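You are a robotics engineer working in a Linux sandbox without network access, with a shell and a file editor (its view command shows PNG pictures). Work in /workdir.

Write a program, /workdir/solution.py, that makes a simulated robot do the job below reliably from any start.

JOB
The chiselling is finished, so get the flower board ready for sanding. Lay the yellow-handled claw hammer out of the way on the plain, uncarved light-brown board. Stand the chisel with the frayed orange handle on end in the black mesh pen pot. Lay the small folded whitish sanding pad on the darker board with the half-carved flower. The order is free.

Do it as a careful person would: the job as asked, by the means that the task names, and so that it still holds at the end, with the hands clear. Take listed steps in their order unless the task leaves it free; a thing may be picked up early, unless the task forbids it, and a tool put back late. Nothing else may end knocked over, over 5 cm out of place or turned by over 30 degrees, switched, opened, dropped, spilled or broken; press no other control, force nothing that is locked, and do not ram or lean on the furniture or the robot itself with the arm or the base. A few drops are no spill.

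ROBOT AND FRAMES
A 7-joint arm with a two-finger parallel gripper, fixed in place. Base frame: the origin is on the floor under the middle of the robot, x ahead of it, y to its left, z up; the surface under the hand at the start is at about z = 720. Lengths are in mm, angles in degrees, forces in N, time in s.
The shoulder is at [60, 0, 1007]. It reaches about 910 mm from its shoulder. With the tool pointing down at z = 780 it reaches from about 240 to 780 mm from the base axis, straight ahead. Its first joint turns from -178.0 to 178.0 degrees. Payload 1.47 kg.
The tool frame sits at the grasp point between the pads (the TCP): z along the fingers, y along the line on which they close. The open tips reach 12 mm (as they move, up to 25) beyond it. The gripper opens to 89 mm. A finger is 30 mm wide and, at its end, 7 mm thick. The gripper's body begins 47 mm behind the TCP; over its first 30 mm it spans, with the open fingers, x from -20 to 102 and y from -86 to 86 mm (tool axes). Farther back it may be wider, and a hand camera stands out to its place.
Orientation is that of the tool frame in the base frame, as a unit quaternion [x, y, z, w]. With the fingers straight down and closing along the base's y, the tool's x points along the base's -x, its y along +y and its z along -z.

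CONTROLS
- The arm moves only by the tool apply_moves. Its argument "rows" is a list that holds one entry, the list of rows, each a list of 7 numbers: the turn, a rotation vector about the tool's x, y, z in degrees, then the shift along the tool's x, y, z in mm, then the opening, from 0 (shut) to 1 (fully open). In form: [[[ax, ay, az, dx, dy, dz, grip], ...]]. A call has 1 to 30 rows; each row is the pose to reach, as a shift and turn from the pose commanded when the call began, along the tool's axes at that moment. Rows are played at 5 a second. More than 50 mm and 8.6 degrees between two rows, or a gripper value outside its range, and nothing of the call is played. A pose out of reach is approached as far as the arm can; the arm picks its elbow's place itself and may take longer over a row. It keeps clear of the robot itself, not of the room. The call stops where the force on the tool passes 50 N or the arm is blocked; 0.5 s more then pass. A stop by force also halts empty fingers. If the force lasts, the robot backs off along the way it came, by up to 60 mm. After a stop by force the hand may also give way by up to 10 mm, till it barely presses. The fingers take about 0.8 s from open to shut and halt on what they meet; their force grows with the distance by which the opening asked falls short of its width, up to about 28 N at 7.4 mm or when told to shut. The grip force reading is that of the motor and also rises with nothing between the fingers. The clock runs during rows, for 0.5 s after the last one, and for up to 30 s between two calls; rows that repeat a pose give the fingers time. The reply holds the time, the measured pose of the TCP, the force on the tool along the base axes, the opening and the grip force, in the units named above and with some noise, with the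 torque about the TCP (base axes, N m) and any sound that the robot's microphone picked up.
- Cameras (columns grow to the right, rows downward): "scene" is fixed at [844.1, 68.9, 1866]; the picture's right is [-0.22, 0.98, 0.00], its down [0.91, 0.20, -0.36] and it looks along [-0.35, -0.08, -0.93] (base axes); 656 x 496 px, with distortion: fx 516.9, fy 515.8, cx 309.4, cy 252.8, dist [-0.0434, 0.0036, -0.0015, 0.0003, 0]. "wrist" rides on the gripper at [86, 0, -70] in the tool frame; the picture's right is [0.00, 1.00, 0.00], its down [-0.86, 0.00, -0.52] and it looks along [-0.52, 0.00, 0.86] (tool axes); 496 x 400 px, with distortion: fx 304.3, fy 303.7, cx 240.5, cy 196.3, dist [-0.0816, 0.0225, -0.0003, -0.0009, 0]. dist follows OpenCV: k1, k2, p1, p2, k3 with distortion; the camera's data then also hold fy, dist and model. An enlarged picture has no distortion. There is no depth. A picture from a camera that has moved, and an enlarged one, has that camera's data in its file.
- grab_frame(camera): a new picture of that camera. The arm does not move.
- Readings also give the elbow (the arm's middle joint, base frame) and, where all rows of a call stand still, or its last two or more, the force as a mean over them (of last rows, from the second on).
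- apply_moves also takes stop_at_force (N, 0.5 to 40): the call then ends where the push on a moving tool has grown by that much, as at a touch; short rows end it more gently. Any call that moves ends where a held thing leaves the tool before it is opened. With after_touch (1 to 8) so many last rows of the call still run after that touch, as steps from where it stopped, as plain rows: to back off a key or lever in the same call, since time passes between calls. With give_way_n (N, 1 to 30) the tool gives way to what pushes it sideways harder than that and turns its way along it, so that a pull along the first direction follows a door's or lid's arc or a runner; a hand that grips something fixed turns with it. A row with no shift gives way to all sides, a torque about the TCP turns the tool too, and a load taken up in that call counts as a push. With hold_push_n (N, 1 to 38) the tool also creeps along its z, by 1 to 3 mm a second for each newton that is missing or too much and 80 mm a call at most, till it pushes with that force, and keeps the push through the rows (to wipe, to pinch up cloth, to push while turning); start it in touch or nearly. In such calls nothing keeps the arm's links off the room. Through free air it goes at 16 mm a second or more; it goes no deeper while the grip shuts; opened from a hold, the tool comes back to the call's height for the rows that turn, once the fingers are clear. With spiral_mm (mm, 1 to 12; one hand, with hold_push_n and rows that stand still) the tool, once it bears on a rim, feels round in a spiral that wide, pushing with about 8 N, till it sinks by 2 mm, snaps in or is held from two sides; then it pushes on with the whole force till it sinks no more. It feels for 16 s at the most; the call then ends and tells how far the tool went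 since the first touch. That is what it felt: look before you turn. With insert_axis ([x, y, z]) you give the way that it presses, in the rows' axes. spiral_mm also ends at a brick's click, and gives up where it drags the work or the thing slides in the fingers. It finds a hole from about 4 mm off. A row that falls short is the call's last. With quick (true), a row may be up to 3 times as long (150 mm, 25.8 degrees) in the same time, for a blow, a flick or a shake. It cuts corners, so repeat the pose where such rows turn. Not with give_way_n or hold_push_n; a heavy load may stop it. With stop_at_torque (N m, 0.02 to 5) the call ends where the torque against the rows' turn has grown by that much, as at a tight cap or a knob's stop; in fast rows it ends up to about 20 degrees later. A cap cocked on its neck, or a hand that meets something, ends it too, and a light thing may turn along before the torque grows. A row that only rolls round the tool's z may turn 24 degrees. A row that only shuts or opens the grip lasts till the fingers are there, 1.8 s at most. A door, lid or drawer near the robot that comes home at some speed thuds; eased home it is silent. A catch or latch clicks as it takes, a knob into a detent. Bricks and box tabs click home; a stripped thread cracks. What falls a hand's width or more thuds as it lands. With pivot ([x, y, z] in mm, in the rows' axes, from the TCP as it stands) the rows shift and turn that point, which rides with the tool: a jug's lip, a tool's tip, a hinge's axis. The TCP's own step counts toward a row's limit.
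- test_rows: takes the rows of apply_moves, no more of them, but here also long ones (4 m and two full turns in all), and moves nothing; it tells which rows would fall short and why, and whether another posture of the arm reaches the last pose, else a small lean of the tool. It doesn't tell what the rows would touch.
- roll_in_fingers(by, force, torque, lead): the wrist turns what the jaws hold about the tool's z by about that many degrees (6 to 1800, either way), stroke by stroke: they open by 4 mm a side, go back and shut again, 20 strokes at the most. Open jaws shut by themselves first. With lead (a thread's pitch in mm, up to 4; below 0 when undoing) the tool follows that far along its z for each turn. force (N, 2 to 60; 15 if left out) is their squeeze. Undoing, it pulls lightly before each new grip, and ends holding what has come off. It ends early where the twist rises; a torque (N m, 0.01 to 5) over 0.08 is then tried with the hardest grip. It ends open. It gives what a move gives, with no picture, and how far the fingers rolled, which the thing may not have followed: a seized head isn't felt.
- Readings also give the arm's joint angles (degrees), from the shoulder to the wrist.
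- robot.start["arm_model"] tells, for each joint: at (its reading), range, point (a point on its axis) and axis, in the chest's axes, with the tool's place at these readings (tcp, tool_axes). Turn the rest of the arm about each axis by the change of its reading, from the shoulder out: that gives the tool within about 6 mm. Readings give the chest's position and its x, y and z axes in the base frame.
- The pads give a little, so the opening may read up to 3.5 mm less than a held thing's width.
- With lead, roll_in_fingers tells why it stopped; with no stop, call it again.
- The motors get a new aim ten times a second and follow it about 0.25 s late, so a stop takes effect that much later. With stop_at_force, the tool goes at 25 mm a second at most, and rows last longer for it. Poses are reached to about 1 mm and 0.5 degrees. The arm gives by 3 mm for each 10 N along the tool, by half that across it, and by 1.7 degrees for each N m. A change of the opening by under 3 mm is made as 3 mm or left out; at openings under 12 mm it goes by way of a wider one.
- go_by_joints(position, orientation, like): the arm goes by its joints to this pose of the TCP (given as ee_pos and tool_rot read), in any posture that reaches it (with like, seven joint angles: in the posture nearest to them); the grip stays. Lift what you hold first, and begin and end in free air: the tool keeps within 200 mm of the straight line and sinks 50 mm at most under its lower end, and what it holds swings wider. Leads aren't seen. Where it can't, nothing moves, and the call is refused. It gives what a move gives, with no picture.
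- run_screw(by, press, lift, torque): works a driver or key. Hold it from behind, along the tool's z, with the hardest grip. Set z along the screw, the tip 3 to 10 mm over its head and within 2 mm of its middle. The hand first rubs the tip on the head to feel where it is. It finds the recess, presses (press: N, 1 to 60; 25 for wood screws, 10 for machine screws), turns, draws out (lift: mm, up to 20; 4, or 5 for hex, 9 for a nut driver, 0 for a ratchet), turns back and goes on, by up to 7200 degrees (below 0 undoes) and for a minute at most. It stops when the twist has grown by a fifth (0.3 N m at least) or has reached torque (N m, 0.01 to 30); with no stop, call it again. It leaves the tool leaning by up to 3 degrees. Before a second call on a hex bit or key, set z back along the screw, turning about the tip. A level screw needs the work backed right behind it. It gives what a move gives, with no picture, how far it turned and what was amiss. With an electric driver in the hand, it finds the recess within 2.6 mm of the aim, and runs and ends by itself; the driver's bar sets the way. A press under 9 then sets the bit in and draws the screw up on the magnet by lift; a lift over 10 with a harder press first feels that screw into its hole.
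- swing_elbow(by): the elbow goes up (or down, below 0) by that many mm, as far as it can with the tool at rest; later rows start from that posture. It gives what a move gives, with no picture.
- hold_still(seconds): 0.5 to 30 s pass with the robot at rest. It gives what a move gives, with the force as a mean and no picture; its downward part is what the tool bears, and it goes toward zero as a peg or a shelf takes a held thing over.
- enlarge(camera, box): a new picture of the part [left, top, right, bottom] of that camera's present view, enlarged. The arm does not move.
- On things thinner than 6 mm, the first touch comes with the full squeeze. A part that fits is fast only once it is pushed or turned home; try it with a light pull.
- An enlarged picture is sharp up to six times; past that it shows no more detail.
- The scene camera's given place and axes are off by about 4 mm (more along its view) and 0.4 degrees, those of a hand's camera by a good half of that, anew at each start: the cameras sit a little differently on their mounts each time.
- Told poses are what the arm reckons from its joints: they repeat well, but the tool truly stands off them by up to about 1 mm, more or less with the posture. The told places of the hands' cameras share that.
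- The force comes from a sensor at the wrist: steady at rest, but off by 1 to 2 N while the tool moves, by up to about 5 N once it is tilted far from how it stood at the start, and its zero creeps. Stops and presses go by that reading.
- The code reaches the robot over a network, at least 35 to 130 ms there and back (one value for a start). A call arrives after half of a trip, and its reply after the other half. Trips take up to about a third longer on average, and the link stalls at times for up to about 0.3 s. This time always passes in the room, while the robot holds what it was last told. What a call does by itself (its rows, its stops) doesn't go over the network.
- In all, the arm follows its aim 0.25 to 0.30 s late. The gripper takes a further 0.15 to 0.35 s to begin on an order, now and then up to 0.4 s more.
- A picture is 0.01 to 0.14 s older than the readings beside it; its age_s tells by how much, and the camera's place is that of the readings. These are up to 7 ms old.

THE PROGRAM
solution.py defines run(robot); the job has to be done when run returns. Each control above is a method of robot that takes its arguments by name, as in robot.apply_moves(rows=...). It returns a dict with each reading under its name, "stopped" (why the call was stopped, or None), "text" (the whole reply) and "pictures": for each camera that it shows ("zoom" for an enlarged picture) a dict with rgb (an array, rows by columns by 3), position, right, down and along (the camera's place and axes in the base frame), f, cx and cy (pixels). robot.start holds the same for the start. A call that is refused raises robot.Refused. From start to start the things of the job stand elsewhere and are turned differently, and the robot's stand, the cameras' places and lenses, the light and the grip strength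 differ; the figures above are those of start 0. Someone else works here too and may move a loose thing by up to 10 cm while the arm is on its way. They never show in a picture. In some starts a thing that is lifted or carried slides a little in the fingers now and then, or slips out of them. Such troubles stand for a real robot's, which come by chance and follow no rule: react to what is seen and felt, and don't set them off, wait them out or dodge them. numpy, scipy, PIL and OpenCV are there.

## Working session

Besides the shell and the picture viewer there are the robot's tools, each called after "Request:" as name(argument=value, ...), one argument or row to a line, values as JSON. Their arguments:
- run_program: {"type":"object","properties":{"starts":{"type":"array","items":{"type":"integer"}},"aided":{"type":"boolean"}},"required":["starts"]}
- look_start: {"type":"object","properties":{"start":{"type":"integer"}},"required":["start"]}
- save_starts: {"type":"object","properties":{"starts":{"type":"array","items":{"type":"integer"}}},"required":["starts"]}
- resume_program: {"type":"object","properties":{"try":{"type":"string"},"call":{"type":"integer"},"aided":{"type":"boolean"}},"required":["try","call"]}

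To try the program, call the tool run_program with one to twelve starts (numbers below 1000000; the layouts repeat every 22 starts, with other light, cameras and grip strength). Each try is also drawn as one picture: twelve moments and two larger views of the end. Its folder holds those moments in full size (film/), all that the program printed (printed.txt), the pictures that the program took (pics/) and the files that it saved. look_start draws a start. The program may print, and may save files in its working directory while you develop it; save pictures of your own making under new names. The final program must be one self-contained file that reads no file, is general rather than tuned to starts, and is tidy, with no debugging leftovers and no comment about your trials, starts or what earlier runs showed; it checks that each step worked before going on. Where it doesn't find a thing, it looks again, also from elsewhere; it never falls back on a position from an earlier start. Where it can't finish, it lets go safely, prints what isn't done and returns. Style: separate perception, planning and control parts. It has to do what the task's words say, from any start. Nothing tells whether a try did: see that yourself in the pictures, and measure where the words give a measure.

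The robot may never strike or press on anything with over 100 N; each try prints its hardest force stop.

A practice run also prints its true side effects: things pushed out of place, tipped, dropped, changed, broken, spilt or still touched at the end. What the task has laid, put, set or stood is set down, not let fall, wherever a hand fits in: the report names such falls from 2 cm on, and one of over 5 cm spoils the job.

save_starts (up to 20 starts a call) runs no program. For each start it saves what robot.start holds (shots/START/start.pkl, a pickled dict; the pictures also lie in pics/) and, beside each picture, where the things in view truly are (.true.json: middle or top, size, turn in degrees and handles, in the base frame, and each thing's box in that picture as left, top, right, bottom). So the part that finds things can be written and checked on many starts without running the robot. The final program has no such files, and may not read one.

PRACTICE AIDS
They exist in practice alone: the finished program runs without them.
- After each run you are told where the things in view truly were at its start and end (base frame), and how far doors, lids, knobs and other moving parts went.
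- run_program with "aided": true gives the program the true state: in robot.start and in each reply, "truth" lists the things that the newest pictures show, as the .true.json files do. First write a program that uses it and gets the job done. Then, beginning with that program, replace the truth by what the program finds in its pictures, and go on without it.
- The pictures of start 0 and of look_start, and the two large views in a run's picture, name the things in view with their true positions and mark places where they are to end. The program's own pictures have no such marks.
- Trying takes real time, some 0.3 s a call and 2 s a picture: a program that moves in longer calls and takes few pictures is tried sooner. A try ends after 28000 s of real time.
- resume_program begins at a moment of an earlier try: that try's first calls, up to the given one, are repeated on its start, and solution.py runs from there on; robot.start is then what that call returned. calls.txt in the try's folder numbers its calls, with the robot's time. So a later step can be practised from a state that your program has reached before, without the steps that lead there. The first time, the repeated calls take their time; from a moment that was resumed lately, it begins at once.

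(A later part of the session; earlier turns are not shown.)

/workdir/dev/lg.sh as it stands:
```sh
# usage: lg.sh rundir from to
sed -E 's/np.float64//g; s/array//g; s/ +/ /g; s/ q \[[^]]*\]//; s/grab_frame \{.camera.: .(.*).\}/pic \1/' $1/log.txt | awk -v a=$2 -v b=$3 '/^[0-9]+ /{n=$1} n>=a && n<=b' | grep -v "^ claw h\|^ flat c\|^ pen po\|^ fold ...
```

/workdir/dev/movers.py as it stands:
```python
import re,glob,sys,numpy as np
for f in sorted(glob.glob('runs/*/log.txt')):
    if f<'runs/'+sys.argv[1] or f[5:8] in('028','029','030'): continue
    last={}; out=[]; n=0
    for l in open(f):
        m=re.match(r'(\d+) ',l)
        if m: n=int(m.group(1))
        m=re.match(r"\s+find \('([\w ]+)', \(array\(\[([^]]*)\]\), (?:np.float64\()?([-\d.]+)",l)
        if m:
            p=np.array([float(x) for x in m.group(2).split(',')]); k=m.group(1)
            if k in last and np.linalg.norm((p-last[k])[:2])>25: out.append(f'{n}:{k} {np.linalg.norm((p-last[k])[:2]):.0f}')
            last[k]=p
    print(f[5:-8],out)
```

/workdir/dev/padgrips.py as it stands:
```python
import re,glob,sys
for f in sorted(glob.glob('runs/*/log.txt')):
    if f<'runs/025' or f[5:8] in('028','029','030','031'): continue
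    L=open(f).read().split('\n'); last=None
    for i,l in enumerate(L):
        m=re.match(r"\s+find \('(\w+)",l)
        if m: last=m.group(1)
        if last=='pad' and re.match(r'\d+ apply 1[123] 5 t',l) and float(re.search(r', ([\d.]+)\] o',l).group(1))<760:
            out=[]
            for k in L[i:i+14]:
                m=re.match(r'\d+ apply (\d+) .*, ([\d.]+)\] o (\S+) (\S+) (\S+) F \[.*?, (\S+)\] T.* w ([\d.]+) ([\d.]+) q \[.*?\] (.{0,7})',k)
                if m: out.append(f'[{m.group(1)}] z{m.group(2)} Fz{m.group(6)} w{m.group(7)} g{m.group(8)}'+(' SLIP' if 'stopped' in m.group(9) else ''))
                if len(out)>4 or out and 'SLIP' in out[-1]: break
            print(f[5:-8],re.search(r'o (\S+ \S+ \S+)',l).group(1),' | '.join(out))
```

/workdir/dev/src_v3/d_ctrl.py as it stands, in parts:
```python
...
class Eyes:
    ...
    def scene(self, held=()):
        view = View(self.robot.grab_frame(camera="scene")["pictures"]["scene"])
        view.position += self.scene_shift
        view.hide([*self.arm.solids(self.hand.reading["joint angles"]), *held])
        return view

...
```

Request:
run_program(
  starts=[101,102,103,104,105,106,107,108,109,110,111,112],
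  aided=false,
)

```text
start 101: the program ran to its end; ended at 152 s after 71 calls; force stops 0; side effects: none; picture: runs/034_start101/film.png
truly, at the start (base frame, mm): claw hammer middle [499.0, 557.0, 734.0], turned 147.0 degrees; practice blank middle [243.0, 603.0, 729.0], turned 44.0 degrees; flat chisel with the frayed handle middle [673.0, 213.0, 734.0], turned 145.0 degrees; pen pot middle [170.0, 361.0, 769.0], turned 52.0 degrees; folded sanding pad middle [606.0, 296.0, 724.0]; half-carved flower board middle [463.0, 235.0, 729.0], turned 135.0 degrees; wood chip middle [-32.0, 541.0, 721.0], turned -60.0 degrees; wood chip middle [53.0, 612.0, 721.0], turned -116.0 degrees
truly, at the end (base frame, mm): claw hammer middle [248.0, 628.0, 751.0], turned 136.0 degrees; practice blank middle [243.0, 603.0, 729.0], turned 44.0 degrees; flat chisel with the frayed handle middle [137.0, 371.0, 829.0], turned -26.0 degrees; pen pot middle [163.0, 363.0, 769.0], turned 52.0 degrees; folded sanding pad middle [457.0, 244.0, 742.0]; half-carved flower board middle [463.0, 235.0, 729.0], turned 135.0 degrees
done

start 102: the program ran to its end; ended at 198 s after 95 calls; force stops 0; side effects: none; picture: runs/034_start102/film.png
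truly, at the start (base frame, mm): claw hammer middle [464.0, 592.0, 734.0], turned 147.0 degrees; practice blank middle [231.0, 704.0, 729.0], turned -135.0 degrees; flat chisel with the frayed handle middle [637.0, 248.0, 734.0], turned 145.0 degrees; pen pot middle [121.0, 453.0, 769.0], turned -63.0 degrees; folded sanding pad middle [571.0, 332.0, 724.0]; half-carved flower board middle [427.0, 270.0, 729.0], turned 135.0 degrees; wrapped sweet middle [473.0, 476.0, 726.0], turned -175.0 degrees; wood chip middle [18.0, 647.0, 721.0], turned -116.0 degrees; wood chip middle [-67.0, 576.0, 721.0], turned -60.0 degrees
truly, at the end (base frame, mm): claw hammer middle [241.0, 721.0, 751.0], turned 135.0 degrees; practice blank middle [231.0, 704.0, 729.0], turned -135.0 degrees; flat chisel with the frayed handle middle [87.0, 460.0, 830.0], turned -19.0 degrees; pen pot middle [113.0, 455.0, 769.0], turned -64.0 degrees; folded sanding pad middle [421.0, 278.0, 742.0]; half-carved flower board middle [427.0, 270.0, 729.0], turned 135.0 degrees
pad: it slipped out of the fingers
done

start 103: the program ran to its end; ended at 144 s after 71 calls; force stops 0; side effects: none; picture: runs/034_start103/film.png
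truly, at the start (base frame, mm): claw hammer middle [499.0, 557.0, 734.0], turned 147.0 degrees; practice blank middle [266.0, 669.0, 729.0], turned -135.0 degrees; flat chisel with the frayed handle middle [673.0, 213.0, 734.0], turned 145.0 degrees; pen pot middle [153.0, 361.0, 769.0], turned 46.0 degrees; folded sanding pad middle [606.0, 296.0, 724.0]; half-carved flower board middle [429.0, 201.0, 729.0], turned 130.0 degrees
truly, at the end (base frame, mm): claw hammer middle [271.0, 686.0, 751.0], turned 135.0 degrees; practice blank middle [266.0, 669.0, 729.0], turned -135.0 degrees; flat chisel with the frayed handle middle [120.0, 373.0, 830.0], turned -27.0 degrees; pen pot middle [145.0, 364.0, 769.0], turned 45.0 degrees; folded sanding pad middle [423.0, 210.0, 742.0]; half-carved flower board middle [429.0, 201.0, 729.0], turned 130.0 degrees
done

start 104: the program ran to its end; ended at 194 s after 94 calls; force stops 0; side effects: none; picture: runs/034_start104/film.png
truly, at the start (base frame, mm): claw hammer middle [499.0, 628.0, 734.0], turned 147.0 degrees; practice blank middle [266.0, 740.0, 729.0], turned -135.0 degrees; flat chisel with the frayed handle middle [673.0, 283.0, 734.0], turned 145.0 degrees; pen pot middle [166.0, 537.0, 769.0], turned -1.0 degrees; folded sanding pad middle [606.0, 367.0, 724.0]; half-carved flower board middle [463.0, 305.0, 729.0], turned 135.0 degrees; wood chip middle [53.0, 682.0, 721.0], turned -116.0 degrees; pencil middle [-4.0, 788.0, 724.0], turned 138.0 degrees
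truly, at the end (base frame, mm): claw hammer middle [259.0, 757.0, 751.0], turned 133.0 degrees; practice blank middle [266.0, 740.0, 729.0], turned -135.0 degrees; flat chisel with the frayed handle middle [133.0, 547.0, 829.0], turned -35.0 degrees; pen pot middle [158.0, 537.0, 769.0], turned -5.0 degrees; folded sanding pad middle [452.0, 318.0, 742.0]; half-carved flower board middle [463.0, 305.0, 729.0], turned 135.0 degrees
chisel: it slipped out of the fingers
done

start 105: the program ran to its end; ended at 146 s after 72 calls; force stops 0; side effects: none; picture: runs/034_start105/film.png
truly, at the start (base frame, mm): claw hammer middle [697.0, 41.0, 734.0], turned 102.0 degrees; practice blank middle [627.0, 228.0, 729.0], turned 1.0 degrees; flat chisel with the frayed handle middle [576.0, -325.0, 734.0], turned 100.0 degrees; pen pot middle [327.0, 116.0, 769.0], turned -119.0 degrees; folded sanding pad middle [588.0, -219.0, 724.0]; half-carved flower board middle [443.0, -161.0, 729.0], turned 90.0 degrees; pink table cover middle [492.0, -225.0, 699.0], its own corners [[868.0, -503.0, 595.0], [868.0, 170.0, 720.0], [247.0, 158.0, 595.0], [214.0, -537.0, 560.0]], 76% lying open
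truly, at the end (base frame, mm): claw hammer middle [646.0, 235.0, 752.0], turned 92.0 degrees; practice blank middle [627.0, 228.0, 729.0], turned 1.0 degrees; flat chisel with the frayed handle middle [314.0, 151.0, 830.0], turned -74.0 degrees; pen pot middle [323.0, 126.0, 769.0], turned -119.0 degrees; folded sanding pad middle [444.0, -148.0, 742.0]; half-carved flower board middle [443.0, -161.0, 729.0], turned 90.0 degrees
done

start 106: the program ran to its end; ended at 150 s after 71 calls; force stops 0; side effects: none; picture: runs/034_start106/film.png
truly, at the start (base frame, mm): claw hammer middle [534.0, 592.0, 734.0], turned 147.0 degrees; practice blank middle [291.0, 653.0, 729.0], turned -128.0 degrees; flat chisel with the frayed handle middle [709.0, 250.0, 734.0], turned 146.0 degrees; pen pot middle [171.0, 438.0, 769.0], turned -21.0 degrees; folded sanding pad middle [642.0, 332.0, 724.0]; half-carved flower board middle [449.0, 204.0, 729.0], turned 124.0 degrees; wrapped sweet middle [544.0, 476.0, 726.0], turned -175.0 degrees; pink table cover middle [578.0, 259.0, 699.0], its own corners [[1040.0, 329.0, 595.0], [564.0, 805.0, 720.0], [134.0, 357.0, 595.0], [601.0, -158.0, 560.0]], 76% lying open
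truly, at the end (base frame, mm): claw hammer middle [294.0, 669.0, 752.0], turned 142.0 degrees; practice blank middle [291.0, 653.0, 729.0], turned -128.0 degrees; flat chisel with the frayed handle middle [140.0, 451.0, 830.0], turned -28.0 degrees; pen pot middle [165.0, 440.0, 769.0], turned -19.0 degrees; folded sanding pad middle [442.0, 213.0, 742.0]; half-carved flower board middle [449.0, 204.0, 729.0], turned 124.0 degrees
done

start 107: the program ran to its end; ended at 181 s after 86 calls; force stops 0; side effects: none; picture: runs/034_start107/film.png
truly, at the start (base frame, mm): claw hammer middle [499.0, 557.0, 734.0], turned 147.0 degrees; practice blank middle [266.0, 669.0, 729.0], turned -135.0 degrees; flat chisel with the frayed handle middle [673.0, 213.0, 734.0], turned 145.0 degrees; pen pot middle [182.0, 435.0, 769.0], turned 112.0 degrees; folded sanding pad middle [606.0, 296.0, 724.0]; half-carved flower board middle [347.0, 209.0, 729.0], turned 121.0 degrees
truly, at the end (base frame, mm): claw hammer middle [274.0, 686.0, 751.0], turned 135.0 degrees; practice blank middle [256.0, 677.0, 729.0], turned -138.0 degrees; flat chisel with the frayed handle middle [148.0, 446.0, 830.0], turned -27.0 degrees; pen pot middle [173.0, 438.0, 769.0], turned 111.0 degrees; folded sanding pad middle [337.0, 217.0, 742.0]; half-carved flower board middle [347.0, 209.0, 729.0], turned 121.0 degrees
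pad: it slipped out of the fingers
done

start 108: the program ran to its end; ended at 150 s after 74 calls; force stops 0; side effects: none; picture: runs/034_start108/film.png
truly, at the start (base frame, mm): claw hammer middle [534.0, 592.0, 734.0], turned 147.0 degrees; practice blank middle [269.0, 634.0, 729.0], turned 39.0 degrees; flat chisel with the frayed handle middle [709.0, 249.0, 734.0], turned 145.0 degrees; pen pot middle [172.0, 411.0, 769.0], turned -68.0 degrees; folded sanding pad middle [642.0, 332.0, 724.0]; half-carved flower board middle [432.0, 267.0, 729.0], turned 128.0 degrees
truly, at the end (base frame, mm): claw hammer middle [274.0, 655.0, 752.0], turned 130.0 degrees; practice blank middle [270.0, 634.0, 729.0], turned 40.0 degrees; flat chisel with the frayed handle middle [140.0, 424.0, 830.0], turned -26.0 degrees; pen pot middle [164.0, 413.0, 769.0], turned -66.0 degrees; folded sanding pad middle [423.0, 279.0, 742.0]; half-carved flower board middle [432.0, 267.0, 729.0], turned 128.0 degrees
done

start 109: the program ran to its end; ended at 149 s after 71 calls; force stops 0; side effects: none; picture: runs/034_start109/film.png
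truly, at the start (base frame, mm): claw hammer middle [499.0, 557.0, 734.0], turned 147.0 degrees; practice blank middle [175.0, 551.0, 729.0], turned -130.0 degrees; flat chisel with the frayed handle middle [674.0, 214.0, 734.0], turned 146.0 degrees; pen pot middle [171.0, 332.0, 769.0], turned -32.0 degrees; folded sanding pad middle [606.0, 296.0, 724.0]; half-carved flower board middle [416.0, 192.0, 729.0], turned -51.0 degrees; pink table cover middle [542.0, 224.0, 699.0], its own corners [[1005.0, 293.0, 595.0], [529.0, 769.0, 720.0], [97.0, 320.0, 595.0], [567.0, -188.0, 560.0]], 76% lying open
truly, at the end (base frame, mm): claw hammer middle [185.0, 568.0, 752.0], turned 139.0 degrees; practice blank middle [175.0, 551.0, 729.0], turned -130.0 degrees; flat chisel with the frayed handle middle [136.0, 348.0, 830.0], turned -34.0 degrees; pen pot middle [160.0, 335.0, 769.0], turned -32.0 degrees; folded sanding pad middle [410.0, 209.0, 742.0]; half-carved flower board middle [416.0, 192.0, 729.0], turned -51.0 degrees
done

start 110: the program ran to its end; ended at 165 s after 80 calls; force stops 0; side effects: none; picture: runs/034_start110/film.png
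truly, at the start (base frame, mm): claw hammer middle [697.0, -9.0, 734.0], turned 102.0 degrees; practice blank middle [611.0, 235.0, 729.0], turned -180.0 degrees; flat chisel with the frayed handle middle [576.0, -375.0, 734.0], turned 100.0 degrees; pen pot middle [327.0, 280.0, 769.0], turned 133.0 degrees; folded sanding pad middle [588.0, -269.0, 724.0]; half-carved flower board middle [375.0, -57.0, 729.0], turned -91.0 degrees; pink table cover middle [492.0, -275.0, 699.0], its own corners [[868.0, -553.0, 595.0], [868.0, 120.0, 720.0], [247.0, 108.0, 595.0], [215.0, -582.0, 559.0]], 76% lying open; wrapped sweet middle [621.0, -98.0, 726.0], turned 140.0 degrees
truly, at the end (base frame, mm): claw hammer middle [624.0, 239.0, 751.0], turned 90.0 degrees; practice blank middle [611.0, 235.0, 729.0], turned -180.0 degrees; flat chisel with the frayed handle middle [300.0, 302.0, 830.0], turned -57.0 degrees; pen pot middle [320.0, 285.0, 769.0], turned 133.0 degrees; folded sanding pad middle [370.0, -41.0, 742.0]; half-carved flower board middle [375.0, -57.0, 729.0], turned -91.0 degrees
done

start 111: the program ran to its end; ended at 152 s after 71 calls; force stops 0; side effects: none; picture: runs/034_start111/film.png
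truly, at the start (base frame, mm): claw hammer middle [499.0, 557.0, 734.0], turned 147.0 degrees; practice blank middle [315.0, 717.0, 729.0], turned -137.0 degrees; flat chisel with the frayed handle middle [673.0, 213.0, 734.0], turned 145.0 degrees; pen pot middle [187.0, 366.0, 769.0], turned -68.0 degrees; folded sanding pad middle [606.0, 296.0, 724.0]; half-carved flower board middle [452.0, 174.0, 729.0], turned 146.0 degrees; pink table cover middle [542.0, 224.0, 699.0], its own corners [[1005.0, 293.0, 595.0], [529.0, 769.0, 720.0], [98.0, 321.0, 595.0], [563.0, -189.0, 559.0]], 76% lying open; wrapped sweet middle [508.0, 441.0, 726.0], turned -175.0 degrees
truly, at the end (base frame, mm): claw hammer middle [323.0, 732.0, 751.0], turned 133.0 degrees; practice blank middle [315.0, 717.0, 729.0], turned -137.0 degrees; flat chisel with the frayed handle middle [155.0, 381.0, 830.0], turned -30.0 degrees; pen pot middle [179.0, 369.0, 769.0], turned -67.0 degrees; folded sanding pad middle [446.0, 178.0, 742.0]; half-carved flower board middle [452.0, 174.0, 729.0], turned 146.0 degrees
done

start 112: the program ran to its end; ended at 153 s after 72 calls; force stops 0; side effects: none; picture: runs/034_start112/film.png
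truly, at the start (base frame, mm): claw hammer middle [570.0, 557.0, 734.0], turned 147.0 degrees; practice blank middle [337.0, 669.0, 729.0], turned -135.0 degrees; flat chisel with the frayed handle middle [744.0, 213.0, 734.0], turned 145.0 degrees; pen pot middle [351.0, 390.0, 769.0], turned -134.0 degrees; folded sanding pad middle [677.0, 296.0, 724.0]; half-carved flower board middle [518.0, 117.0, 729.0], turned -48.0 degrees
truly, at the end (base frame, mm): claw hammer middle [343.0, 685.0, 751.0], turned 135.0 degrees; practice blank middle [337.0, 669.0, 729.0], turned -135.0 degrees; flat chisel with the frayed handle middle [326.0, 414.0, 830.0], turned -48.0 degrees; pen pot middle [345.0, 394.0, 769.0], turned -133.0 degrees; folded sanding pad middle [507.0, 133.0, 742.0]; half-carved flower board middle [518.0, 117.0, 729.0], turned -48.0 degrees
done
```

```bash
cd /workdir; python3 dev/movers.py 034; python3 dev/padgrips.py | grep "^034"; f(){ bash dev/lg.sh $1 $2 $3 | grep -v "find ('\($4\)" | cut -c1-150; echo; }; f runs/034_start107 1 24 "flower\|pad\|pot\|chisel"; f runs/034_start110 1 80 "flower\|plain\|hammer"
```

```text
034_start101 ['21:hammer 271', '67:pad 160']
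034_start102 ['21:hammer 262', '91:pad 167']
034_start103 ['21:hammer 270', '67:pad 206']
034_start104 ['21:hammer 287', '72:chisel 746', '90:pad 164']
034_start105 ['21:hammer 207', '68:pad 162']
034_start106 ['21:hammer 262', '67:pad 237']
034_start107 ['21:hammer 271', '82:pad 292']
034_start108 ['21:hammer 273', '70:pad 228']
034_start109 ['21:hammer 319', '67:pad 218']
034_start110 ['21:hammer 268', '76:pad 316']
034_start111 ['21:hammer 260', '67:pad 198']
034_start112 ['21:hammer 268', '68:pad 238']
034_start101 -37 -0 0 [12] z750.4 Fz0.1 w47.2 g0.2 | [3] z750.6 Fz1.8 w27.5 g4.6 | [8] z799.6 Fz-0.4 w27.2 g4.2 | [11] z800.9 Fz-0.2 w27.2 g4.5 | [2] z789.6 Fz-0.2 w27.2 g4.5
034_start102 -38 0 -0 [12] z750.0 Fz0.1 w47.2 g0.0 | [3] z750.3 Fz0.9 w27.1 g1.8 | [3] z750.7 Fz1.3 w26.1 g4.5 | [8] z791.7 Fz0.4 w24.4 g0.2 SLIP
034_start102 -34 -0 0 [12] z748.4 Fz0.4 w47.2 g0.1 | [3] z749.4 Fz1.2 w27.7 g3.6 | [8] z799.1 Fz0.1 w27.1 g3.4 | [11] z799.4 Fz0.0 w27.1 g3.3 | [2] z788.7 Fz-0.1 w27.1 g2.9
034_start103 -38 -0 0 [12] z750.4 Fz-0.1 w46.9 g0.1 | [3] z750.5 Fz0.5 w25.8 g3.1 | [8] z799.9 Fz-0.8 w25.5 g3.1 | [14] z800.8 Fz-0.5 w25.5 g3.1 | [2] z789.2 Fz-0.1 w25.5 g2.5
034_start104 -38 -0 0 [12] z750.8 Fz-0.2 w46.8 g0.0 | [3] z751.2 Fz0.5 w27.3 g2.9 | [3] z751.3 Fz0.5 w26.1 g5.9 | [8] z800.4 Fz-0.5 w26.1 g4.8 | [11] z801.1 Fz-0.3 w26.1 g5.8
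034_start105 -83 0 -0 [12] z750.3 Fz0.0 w47.3 g0.1 | [3] z750.4 Fz0.4 w28.3 g2.2 | [3] z750.8 Fz0.1 w25.9 g6.5 | [8] z800.2 Fz-0.7 w25.9 g6.1 | [11] z800.6 Fz-0.4 w25.9 g6.0
034_start106 -38 -0 -0 [12] z749.3 Fz-0.1 w47.2 g0.1 | [3] z749.7 Fz1.0 w27.6 g3.9 | [8] z799.1 Fz-0.5 w27.6 g3.5 | [15] z801.2 Fz-0.3 w27.6 g3.6 | [2] z787.5 Fz-0.4 w27.6 g3.6
034_start107 -38 0 0 [12] z749.3 Fz0.3 w46.8 g0.1 | [3] z750.1 Fz1.0 w27.3 g3.2 | [8] z787.4 Fz0.1 w25.2 g0.1 SLIP
034_start107 -28 -0 -0 [12] z749.5 Fz0.2 w47.2 g0.1 | [3] z750.0 Fz0.9 w27.5 g3.0 | [3] z750.3 Fz1.3 w26.5 g5.4 | [8] z799.7 Fz-0.3 w26.5 g4.5 | [19] z799.6 Fz-0.2 w26.5 g4.2
034_start108 -38 -0 0 [12] z750.3 Fz0.3 w46.9 g0.1 | [3] z750.2 Fz0.4 w26.2 g1.9 | [3] z750.4 Fz0.7 w25.5 g2.7 | [3] z750.8 Fz1.3 w23.1 g1.7 | [3] z750.6 Fz2.2 w23.4 g7.3
034_start109 -38 0 0 [12] z749.4 Fz0.1 w46.7 g0.1 | [3] z750.2 Fz0.2 w27.4 g4.2 | [8] z799.7 Fz-0.4 w27.4 g3.4 | [14] z800.6 Fz-0.4 w27.4 g3.4 | [2] z788.9 Fz0.4 w27.4 g3.5
034_start110 -83 -0 0 [12] z749.4 Fz-0.2 w47.1 g0.0 | [3] z749.9 Fz1.1 w27.6 g3.7 | [8] z799.5 Fz-0.3 w27.6 g3.4 | [20] z799.9 Fz0.0 w27.6 g3.9 | [2] z789.0 Fz-0.1 w27.6 g3.4
034_start111 -38 -0 0 [12] z749.4 Fz-0.2 w47.2 g0.1 | [3] z750.0 Fz0.7 w27.6 g3.4 | [8] z800.2 Fz-0.4 w27.6 g3.3 | [13] z800.5 Fz-0.4 w27.6 g3.5 | [2] z789.4 Fz-0.5 w27.6 g3.5
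034_start112 -38 0 0 [12] z750.3 Fz0.2 w47.2 g0.0 | [3] z750.8 Fz1.2 w27.1 g2.4 | [3] z750.7 Fz1.3 w25.9 g6.2 | [8] z800.5 Fz-0.1 w25.9 g5.1 | [16] z801.4 Fz-0.1 w25.9 g5.5
1 go_by t 3.7 [162.9, -386.6, 1060.6] o -75 -0 -0 F [0.0, 0.0, -0.2] T [0.01, 0.0, 0.0] w 88.8 0.0 
2 pic scene
 find ('hammer', (([478.6, 525.4, 721. ]), 56.8, 0.99))
 find ('plain board', (([255. , 665.5, 721. ]), 45.2, 1.0))
 shows_standing_chisel False
3 go_by t 10.8 [387.1, 404.7, 1060.5] o 57 -0 -0 F [0.3, 0.2, 0.0] T [-0.02, 0.05, 0.0] w 88.8 0.0 
4 apply 8 t 13.0 [446.9, 475.7, 868.8] o 57 0 0 F [0.0, 0.3, 0.2] T [-0.05, 0.01, 0.0] w 46.0 0.1 
5 pic wrist
 find ('hammer', (([490.4, 529.6, 721. ]), 55.9, 0.94))
6 apply 3 t 14.6 [457.5, 480.9, 793.0] o 56 0 -0 F [0.0, 0.0, -0.1] T [0.0, 0.01, 0.01] w 46.0 0.0 
7 pic wrist
 find ('hammer', (([490.1, 529.5, 721. ]), 56.0, 0.9))
8 apply 2 t 15.9 [456.7, 481.0, 784.7] o 56 -0 0 F [-0.1, 0.2, -0.1] T [-0.03, -0.02, 0.01] w 46.0 0.1 
9 apply 12 5 t 18.9 [457.3, 480.4, 749.1] o 56 -0 0 F [0.2, 0.1, 0.2] T [-0.02, 0.04, 0.0] w 46.0 0.1 
10 apply 3 t 20.7 [456.6, 480.9, 749.2] o 56 -0 0 F [-1.9, 1.7, 2.6] T [-0.04, 0.03, 0.09] w 27.5 22.9 
11 apply 8 t 23.0 [456.9, 479.6, 798.2] o 56 -0 0 F [0.0, 0.2, -6.2] T [-0.02, 0.01, 0.0] w 27.5 23.4 
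12 pic scene
 find ('plain board', (([266.9, 669.7, 721. ]), 45.2, 1.0))
13 apply 18 t 27.5 [216.3, 619.6, 800.3] o 46 0 0 F [0.1, 0.2, -2.8] T [-0.24, 0.0, 0.01] w 27.5 22.6 
14 pic scene
 has_moved ('plain board', False)
15 apply 2 t 28.9 [216.4, 619.1, 787.5] o 45 0 0 F [0.5, 0.5, -6.2] T [0.01, 0.05, 0.0] w 27.5 22.8 
16 apply 18 10 t 33.3 [217.4, 620.3, 770.2] o 45 -0 0 F [1.3, -1.5, 2.8] T [0.0, 0.16, 0.02] w 27.9 22.9 
17 apply 2 t 35.9 [217.1, 620.5, 769.8] o 45 -0 0 F [0.1, 0.4, -0.1] T [-0.05, 0.02, 0.01] w 49.6 0.0 
18 apply 7 t 38.0 [216.5, 620.5, 812.3] o 45 -0 0 F [-0.1, 0.3, 0.0] T [-0.05, -0.01, 0.0] w 49.6 0.0 
19 apply 11 t 40.8 [188.1, 502.9, 1060.6] o 45 -0 0 F [0.2, 0.3, -0.1] T [-0.05, 0.04, 0.0] w 49.6 0.1 
20 go_by t 44.6 [162.9, -386.5, 1060.1] o -75 0 0 F [0.0, 0.2, -0.1] T [-0.03, 0.01, 0.01] w 49.6 0.1 
21 pic scene
 find ('hammer', (([254.9, 664.2, 721. ]), 46.0, 0.91))
 find ('plain board', (([255.5, 673. , 721. ]), 39.8, 0.81))
 shows_standing_chisel False
22 go_by t 50.6 [558.6, 148.0, 1060.3] o -35 -0 0 F [-0.1, 0.2, 0.1] T [-0.03, -0.01, 0.0] w 49.6 0.0 
23 apply 9 t 53.1 [693.0, 187.4, 867.6] o -34 -0 0 F [-0.3, 0.1, 0.1] T [-0.02, -0.04, 0.0] w 49.6 0.1 
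24 pic wrist

1 go_by t 3.8 [163.1, -386.0, 1059.8] o -75 0 0 F [0.2, -0.1, 0.2] T [0.02, 0.03, 0.01] w 88.7 0.1 
2 pic scene
 find ('chisel', (([ 574.8, -419.9, 721. ]), 100.4, 0.94))
 find ('pad', (([ 579.2, -282.9, 721. ]), 97.8, 0.98))
 find ('pot', (([313.4, 278.9, 721. ]), 0.0, 0.92))
 shows_standing_chisel False
3 go_by t 10.8 [578.6, -32.0, 1060.0] o 12 0 0 F [-0.1, -0.1, 0.1] T [0.02, -0.01, 0.0] w 88.7 0.1 
4 apply 8 t 13.7 [600.8, -32.3, 869.6] o 12 -0 0 F [-0.1, -0.3, 0.3] T [0.04, -0.01, 0.0] w 46.0 0.0 
5 pic wrist
6 apply 3 t 15.1 [609.3, -31.7, 794.3] o 11 -0 -0 F [0.1, -0.2, 0.6] T [0.03, 0.01, 0.0] w 46.0 0.0 
7 pic wrist
8 apply 2 t 16.3 [611.2, -32.2, 783.1] o 11 -0 0 F [-0.1, 0.1, 0.4] T [-0.01, -0.01, 0.01] w 46.0 0.0 
9 apply 12 5 t 19.3 [610.0, -32.9, 748.8] o 12 -0 0 F [-0.1, 0.0, -0.1] T [0.0, -0.02, 0.0] w 46.0 0.1 
10 apply 3 t 21.3 [609.9, -32.8, 749.3] o 12 0 0 F [0.4, 0.3, 0.3] T [0.1, 0.03, 0.1] w 27.6 24.8 
11 apply 8 t 23.4 [609.9, -32.9, 799.0] o 12 0 0 F [0.1, 0.2, -6.1] T [-0.01, 0.02, 0.0] w 27.6 24.8 
12 pic scene
 find ('pot', (([323.6, 278.6, 721. ]), 0.0, 0.92))
13 apply 18 t 27.9 [535.7, 234.3, 799.8] o 1 0 -0 F [0.0, 0.1, -6.0] T [0.0, 0.0, 0.0] w 27.6 25.0 
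14 pic scene
 has_moved ('plain board', False)
15 apply 2 t 28.9 [535.5, 233.9, 788.6] o 1 -0 0 F [0.0, -0.1, -5.6] T [0.04, -0.01, -0.01] w 27.6 24.8 
16 apply 19 10 t 33.3 [535.7, 233.3, 767.3] o 0 0 -0 F [-0.4, -0.4, -2.1] T [-0.01, 0.14, 0.03] w 27.6 25.0 
17 apply 2 t 35.5 [536.0, 233.6, 767.1] o 0 0 0 F [-0.1, 0.0, -0.3] T [0.0, -0.01, 0.0] w 50.4 0.0 
18 apply 7 t 37.5 [535.2, 233.6, 810.6] o 0 0 0 F [0.2, 0.2, -0.2] T [-0.03, 0.03, 0.0] w 50.4 0.0 
19 apply 10 t 40.1 [526.4, 229.7, 1060.9] o 0 0 0 F [0.1, 0.0, -0.1] T [0.0, 0.02, 0.0] w 50.4 0.0 
20 go_by t 42.7 [162.9, -385.9, 1059.7] o -75 -0 -0 F [0.3, -0.3, 0.1] T [0.05, 0.03, 0.0] w 50.4 0.1 
21 pic scene
 find ('chisel', (([ 584.5, -420.3, 721. ]), 100.6, 0.94))
 find ('pad', (([ 588.8, -283.2, 721. ]), 97.8, 0.98))
 find ('pot', (([323.1, 278.5, 721. ]), 0.0, 0.92))
 shows_standing_chisel False
22 go_by t 48.2 [467.0, -323.1, 1060.1] o -79 0 0 F [-0.1, -0.2, 0.2] T [0.03, -0.01, 0.0] w 50.4 0.1 
23 apply 9 t 51.4 [579.6, -406.2, 867.4] o -79 0 -0 F [0.2, 0.2, 0.4] T [-0.03, 0.03, 0.0] w 47.1 0.0 
24 pic wrist
 find ('chisel', (([ 582.5, -416.7, 721. ]), 100.8, 0.94))
25 apply 3 t 53.0 [579.4, -407.6, 793.5] o -79 -0 -0 F [0.0, 0.0, 0.1] T [0.01, 0.01, 0.0] w 47.1 0.0 
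26 pic wrist
 find ('chisel', (([ 583.1, -417.4, 721. ]), 100.8, 0.92))
27 apply 2 t 54.2 [582.3, -408.7, 783.3] o -79 -0 0 F [0.1, 0.1, 0.3] T [-0.02, 0.02, 0.0] w 47.1 0.1 
28 apply 12 5 t 57.2 [580.9, -408.9, 748.8] o -79 0 0 F [0.2, -0.1, 0.0] T [0.02, 0.03, 0.01] w 47.1 0.1 
29 apply 3 t 59.0 [581.0, -408.9, 748.8] o -79 0 0 F [0.6, 0.1, 0.2] T [0.0, 0.06, 0.01] w 29.6 24.9 
30 apply 8 t 61.2 [581.0, -408.7, 798.2] o -79 0 0 F [0.2, -0.1, -0.9] T [0.0, 0.03, 0.0] w 29.6 24.4 
31 apply 17 t 65.2 [613.5, -206.5, 803.0] o -4 0 -0 F [0.4, 0.0, -0.9] T [0.0, 0.05, 0.0] w 29.6 25.1 
32 apply 17 t 69.1 [578.7, -24.6, 805.5] o 72 -0 -0 F [-0.1, 0.1, -1.2] T [0.01, -0.02, 0.0] w 29.6 24.6 
33 apply 15 t 72.7 [470.8, 141.8, 931.0] o 94 0 50 F [-1.0, 0.3, -0.9] T [-0.05, -0.11, -0.11] w 29.6 25.3 
34 pic wrist
 held_chisel (([13.3, 8.7, 3.1]), ([10.6, 7. , 3.6]))
 find ('pot', (([326.2, 278.1, 721. ]), 0.0, 0.88))
35 apply 12 t 75.9 [374.4, 231.8, 987.3] o 136 -0 82 F [-0.4, 0.5, -0.2] T [-0.1, -0.12, -0.01] w 29.6 25.4 
36 apply 5 t 77.5 [319.7, 283.8, 986.7] o 136 0 82 F [-0.5, 0.0, 0.2] T [-0.13, -0.15, -0.06] w 29.6 25.1 
37 apply 20 4 t 82.1 [320.0, 283.9, 890.0] o 136 0 82 F [-0.8, 0.1, 0.6] T [-0.17, -0.2, -0.09] w 29.3 24.6 
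38 pic wrist
 shows_mesh False
39 apply 7 t 84.1 [319.4, 284.4, 987.1] o 137 -0 82 F [-0.7, 0.5, 0.1] T [-0.13, -0.15, -0.03] w 29.3 25.8 
40 apply 5 t 85.7 [374.4, 231.8, 987.4] o 136 -0 82 F [-0.5, 0.3, 0.2] T [-0.14, -0.15, -0.03] w 29.3 24.2 
41 apply 12 t 88.7 [474.6, 135.7, 931.0] o 93 -0 50 F [-0.8, 0.4, -0.7] T [-0.08, -0.09, -0.09] w 29.3 25.5 
42 pic wrist
 held_chisel (([10.6, 7. , 3.6]), ([11.1, 7.2, 3.2]))
 find ('pot', (([326.5, 278.1, 721. ]), 0.0, 0.88))
43 apply 12 t 92.0 [375.0, 231.9, 987.8] o 136 0 82 F [-0.4, 0.2, 0.2] T [-0.14, -0.17, -0.04] w 29.3 24.6 
44 apply 5 t 93.5 [320.1, 283.8, 986.2] o 136 0 82 F [-0.7, 0.2, 0.2] T [-0.14, -0.16, -0.05] w 29.3 25.4 
45 apply 20 4 t 98.1 [321.2, 283.5, 889.9] o 136 -0 82 F [-0.4, 0.1, 0.3] T [-0.15, -0.17, -0.04] w 29.3 25.4 
46 pic wrist
 shows_mesh True
 held_chisel (([11.1, 7.2, 3.2]), ([11.9, 6.9, 2.7]))
47 apply 4 4 t 99.7 [321.0, 283.9, 879.6] o 136 0 83 F [-0.5, 0.1, 0.6] T [-0.16, -0.19, -0.05] w 29.3 25.0 
48 apply 25 2 t 103.5 [320.5, 283.2, 865.9] o 136 0 83 F [-0.4, 0.2, 1.3] T [-0.14, -0.17, -0.03] w 29.3 25.2 stopped in row 16: the force on the tool
49 apply 2 t 104.5 [320.6, 283.2, 867.9] o 136 0 83 F [-0.4, 0.2, 0.4] T [-0.16, -0.17, -0.03] w 29.3 25.1 
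50 apply 10 5 t 107.1 [307.3, 296.4, 868.0] o 136 0 83 F [-0.4, 0.2, 0.1] T [-0.14, -0.15, -0.03] w 29.3 25.6 
51 apply 7 2 t 108.6 [307.1, 296.3, 866.0] o 136 0 83 F [-0.6, 0.0, 1.6] T [-0.16, -0.17, -0.05] w 29.3 25.3 stopped in row 5: the force on the tool c
52 apply 3 t 110.7 [307.1, 296.2, 866.0] o 136 0 83 F [-0.6, 0.4, 1.2] T [-0.13, -0.15, -0.03] w 36.5 0.0 
53 apply 5 t 113.7 [307.1, 296.2, 866.0] o 136 0 83 F [-0.7, 0.3, 1.3] T [-0.14, -0.17, -0.05] w 88.3 0.0 
54 apply 5 5 t 115.3 [307.1, 296.1, 841.8] o 136 0 83 F [-0.5, 0.2, 1.1] T [-0.12, -0.13, -0.04] w 88.3 0.2 
55 apply 18 t 119.4 [408.8, 199.7, 842.0] o 136 0 83 F [-0.7, 0.4, 1.2] T [-0.13, -0.15, -0.04] w 88.3 0.0 
56 pic wrist
 shows_standing_chisel True
57 apply 9 t 121.9 [408.3, 200.3, 1059.9] o 136 0 83 F [-0.7, 0.3, 0.8] T [-0.09, -0.1, -0.05] w 88.3 0.1 
58 go_by t 125.8 [163.4, -386.3, 1060.3] o -75 0 0 F [0.2, -0.1, -0.1] T [0.01, 0.05, 0.0] w 88.3 0.0 
59 pic scene
 find ('chisel', None)
 find ('pad', (([ 586.8, -280.4, 721. ]), 98.1, 0.98))
 find ('pot', (([314.1, 286.8, 721. ]), 0.0, 0.9))
 shows_standing_chisel True
60 go_by t 132.1 [518.0, -245.3, 1060.4] o -82 -0 0 F [0.1, 0.0, 0.2] T [0.0, 0.01, 0.0] w 88.3 0.1 
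61 apply 8 t 135.1 [587.9, -278.8, 869.8] o -82 -0 0 F [0.0, 0.0, 0.3] T [0.0, 0.01, 0.0] w 47.1 0.0 
62 pic wrist
 find ('pad', (([ 588.1, -283. , 721. ]), 97.4, 0.97))
63 apply 3 t 136.5 [587.8, -283.0, 794.6] o -83 0 -0 F [0.0, 0.1, 0.5] T [-0.01, 0.0, 0.0] w 47.1 0.1 
64 pic wrist
 find ('pad', (([ 588.4, -282.6, 721. ]), 97.0, 0.97))
65 apply 2 t 137.7 [588.1, -282.3, 784.7] o -83 -0 -0 F [0.1, 0.0, 0.4] T [0.0, 0.02, 0.0] w 47.1 0.1 
66 apply 12 5 t 140.7 [588.5, -282.4, 749.4] o -83 -0 0 F [0.3, 0.3, -0.2] T [-0.03, 0.06, 0.01] w 47.1 0.0 
67 apply 3 t 142.7 [588.6, -282.4, 749.9] o -83 0 0 F [0.4, 0.0, 1.1] T [0.0, 0.01, 0.0] w 27.6 3.7 
68 apply 8 t 144.8 [588.7, -282.7, 799.5] o -83 -0 0 F [0.2, 0.2, -0.3] T [-0.02, 0.04, 0.0] w 27.6 3.4 
69 pic scene
 find ('pot', (([315.4, 284.2, 721. ]), 0.0, 0.9))
70 apply 20 t 149.7 [372.0, -54.4, 799.9] o -92 1 0 F [0.0, 0.1, 0.0] T [-0.01, 0.0, 0.0] w 27.6 3.9 
71 pic scene
 has_moved ('flower board', False)
72 apply 2 t 150.7 [372.6, -53.3, 789.0] o -92 1 0 F [0.1, -0.1, -0.1] T [0.01, 0.02, 0.0] w 27.6 3.4 
73 apply 19 5 t 155.1 [372.0, -53.8, 767.1] o -92 0 0 F [0.0, -0.2, 1.9] T [0.03, 0.02, 0.01] w 27.6 3.5 
74 apply 2 t 156.7 [372.0, -54.1, 766.1] o -92 -0 0 F [0.2, 0.3, 0.4] T [-0.03, 0.04, 0.01] w 50.7 0.1 
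75 apply 3 t 157.8 [372.0, -54.0, 777.4] o -92 0 0 F [0.1, 0.1, 0.3] T [0.0, 0.02, 0.0] w 50.7 0.0 
76 pic wrist
 find ('pad', (([367.6, -56.7, 741. ]), 86.1, 0.98))
77 apply 7 t 160.1 [372.4, -54.1, 822.2] o -92 0 0 F [0.1, 0.2, 0.1] T [-0.02, 0.02, 0.01] w 50.7 0.1 
78 apply 9 t 162.4 [371.9, -53.2, 1059.6] o -92 -0 0 F [0.1, 0.0, 0.2] T [0.01, 0.01, 0.0] w 50.7 0.0 
79 go_by t 164.9 [162.9, -386.8, 1059.9] o -75 0 0 F [0.1, 0.0, 0.1] T [0.01, 0.03, 0.0] w 50.7 0.0 
80 pic scene
 find ('chisel', None)
 find ('pad', (([362.9, -54.9, 721. ]), 87.0, 0.99))
 find ('pot', (([315.4, 284.1, 721. ]), 0.0, 0.9))
 shows_standing_chisel True
done
```

```bash
cd /workdir && cat runs/034_start107/calls.txt | head -20; ls runs/034_start107/film runs/034_start107/pics; python3 - <<'E'
import cv2,numpy as np,glob
fs=sorted(glob.glob('runs/034_start107/pics/*scene.png'))[1:5]
ims=[cv2.resize(cv2.imread(f)[200:496,200:560],None,fx=2,fy=2,interpolation=cv2.INTER_CUBIC) for f in fs]
cv2.imwrite('dev/o.png',np.vstack([np.hstack(ims[:2]),np.hstack(ims[2:])]))
E
```

```text
1 3.7 s go_by_joints
2 3.8 s grab_frame
3 10.8 s go_by_joints
4 13.0 s apply_moves
5 13.2 s grab_frame
6 14.6 s apply_moves
7 14.7 s grab_frame
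8 15.9 s apply_moves
9 18.9 s apply_moves
10 20.7 s apply_moves
11 23.0 s apply_moves
12 23.1 s grab_frame
13 27.5 s apply_moves
14 27.6 s grab_frame
15 28.9 s apply_moves
16 33.3 s apply_moves
17 35.9 s apply_moves
18 38.0 s apply_moves
19 40.8 s apply_moves
20 44.6 s go_by_joints
runs/034_start107/film:
00_0s.png
01_16s.png
02_28s.png
03_41s.png
04_56s.png
05_77s.png
06_94s.png
07_111s.png
08_134s.png
09_148s.png
10_165s.png
11_181s.png

runs/034_start107/pics:
000_scene.json
000_scene.png
000_wrist.json
000_wrist.png
002_scene.json
002_scene.png
006_wrist.json
006_wrist.png
008_wrist.json
008_wrist.png
015_scene.json
015_scene.png
017_scene.json
017_scene.png
026_scene.json
026_scene.png
030_wrist.json
030_wrist.png
032_wrist.json
032_wrist.png
042_wrist.json
042_wrist.png
048_wrist.json
048_wrist.png
061_wrist.json
061_wrist.png
065_scene.json
065_scene.png
069_wrist.json
069_wrist.png
071_wrist.json
071_wrist.png
082_scene.json
082_scene.png
086_wrist.json
086_wrist.png
088_wrist.json
088_wrist.png
095_scene.json
095_scene.png
097_scene.json
097_scene.png
102_wrist.json
102_wrist.png
107_scene.json
107_scene.png
```

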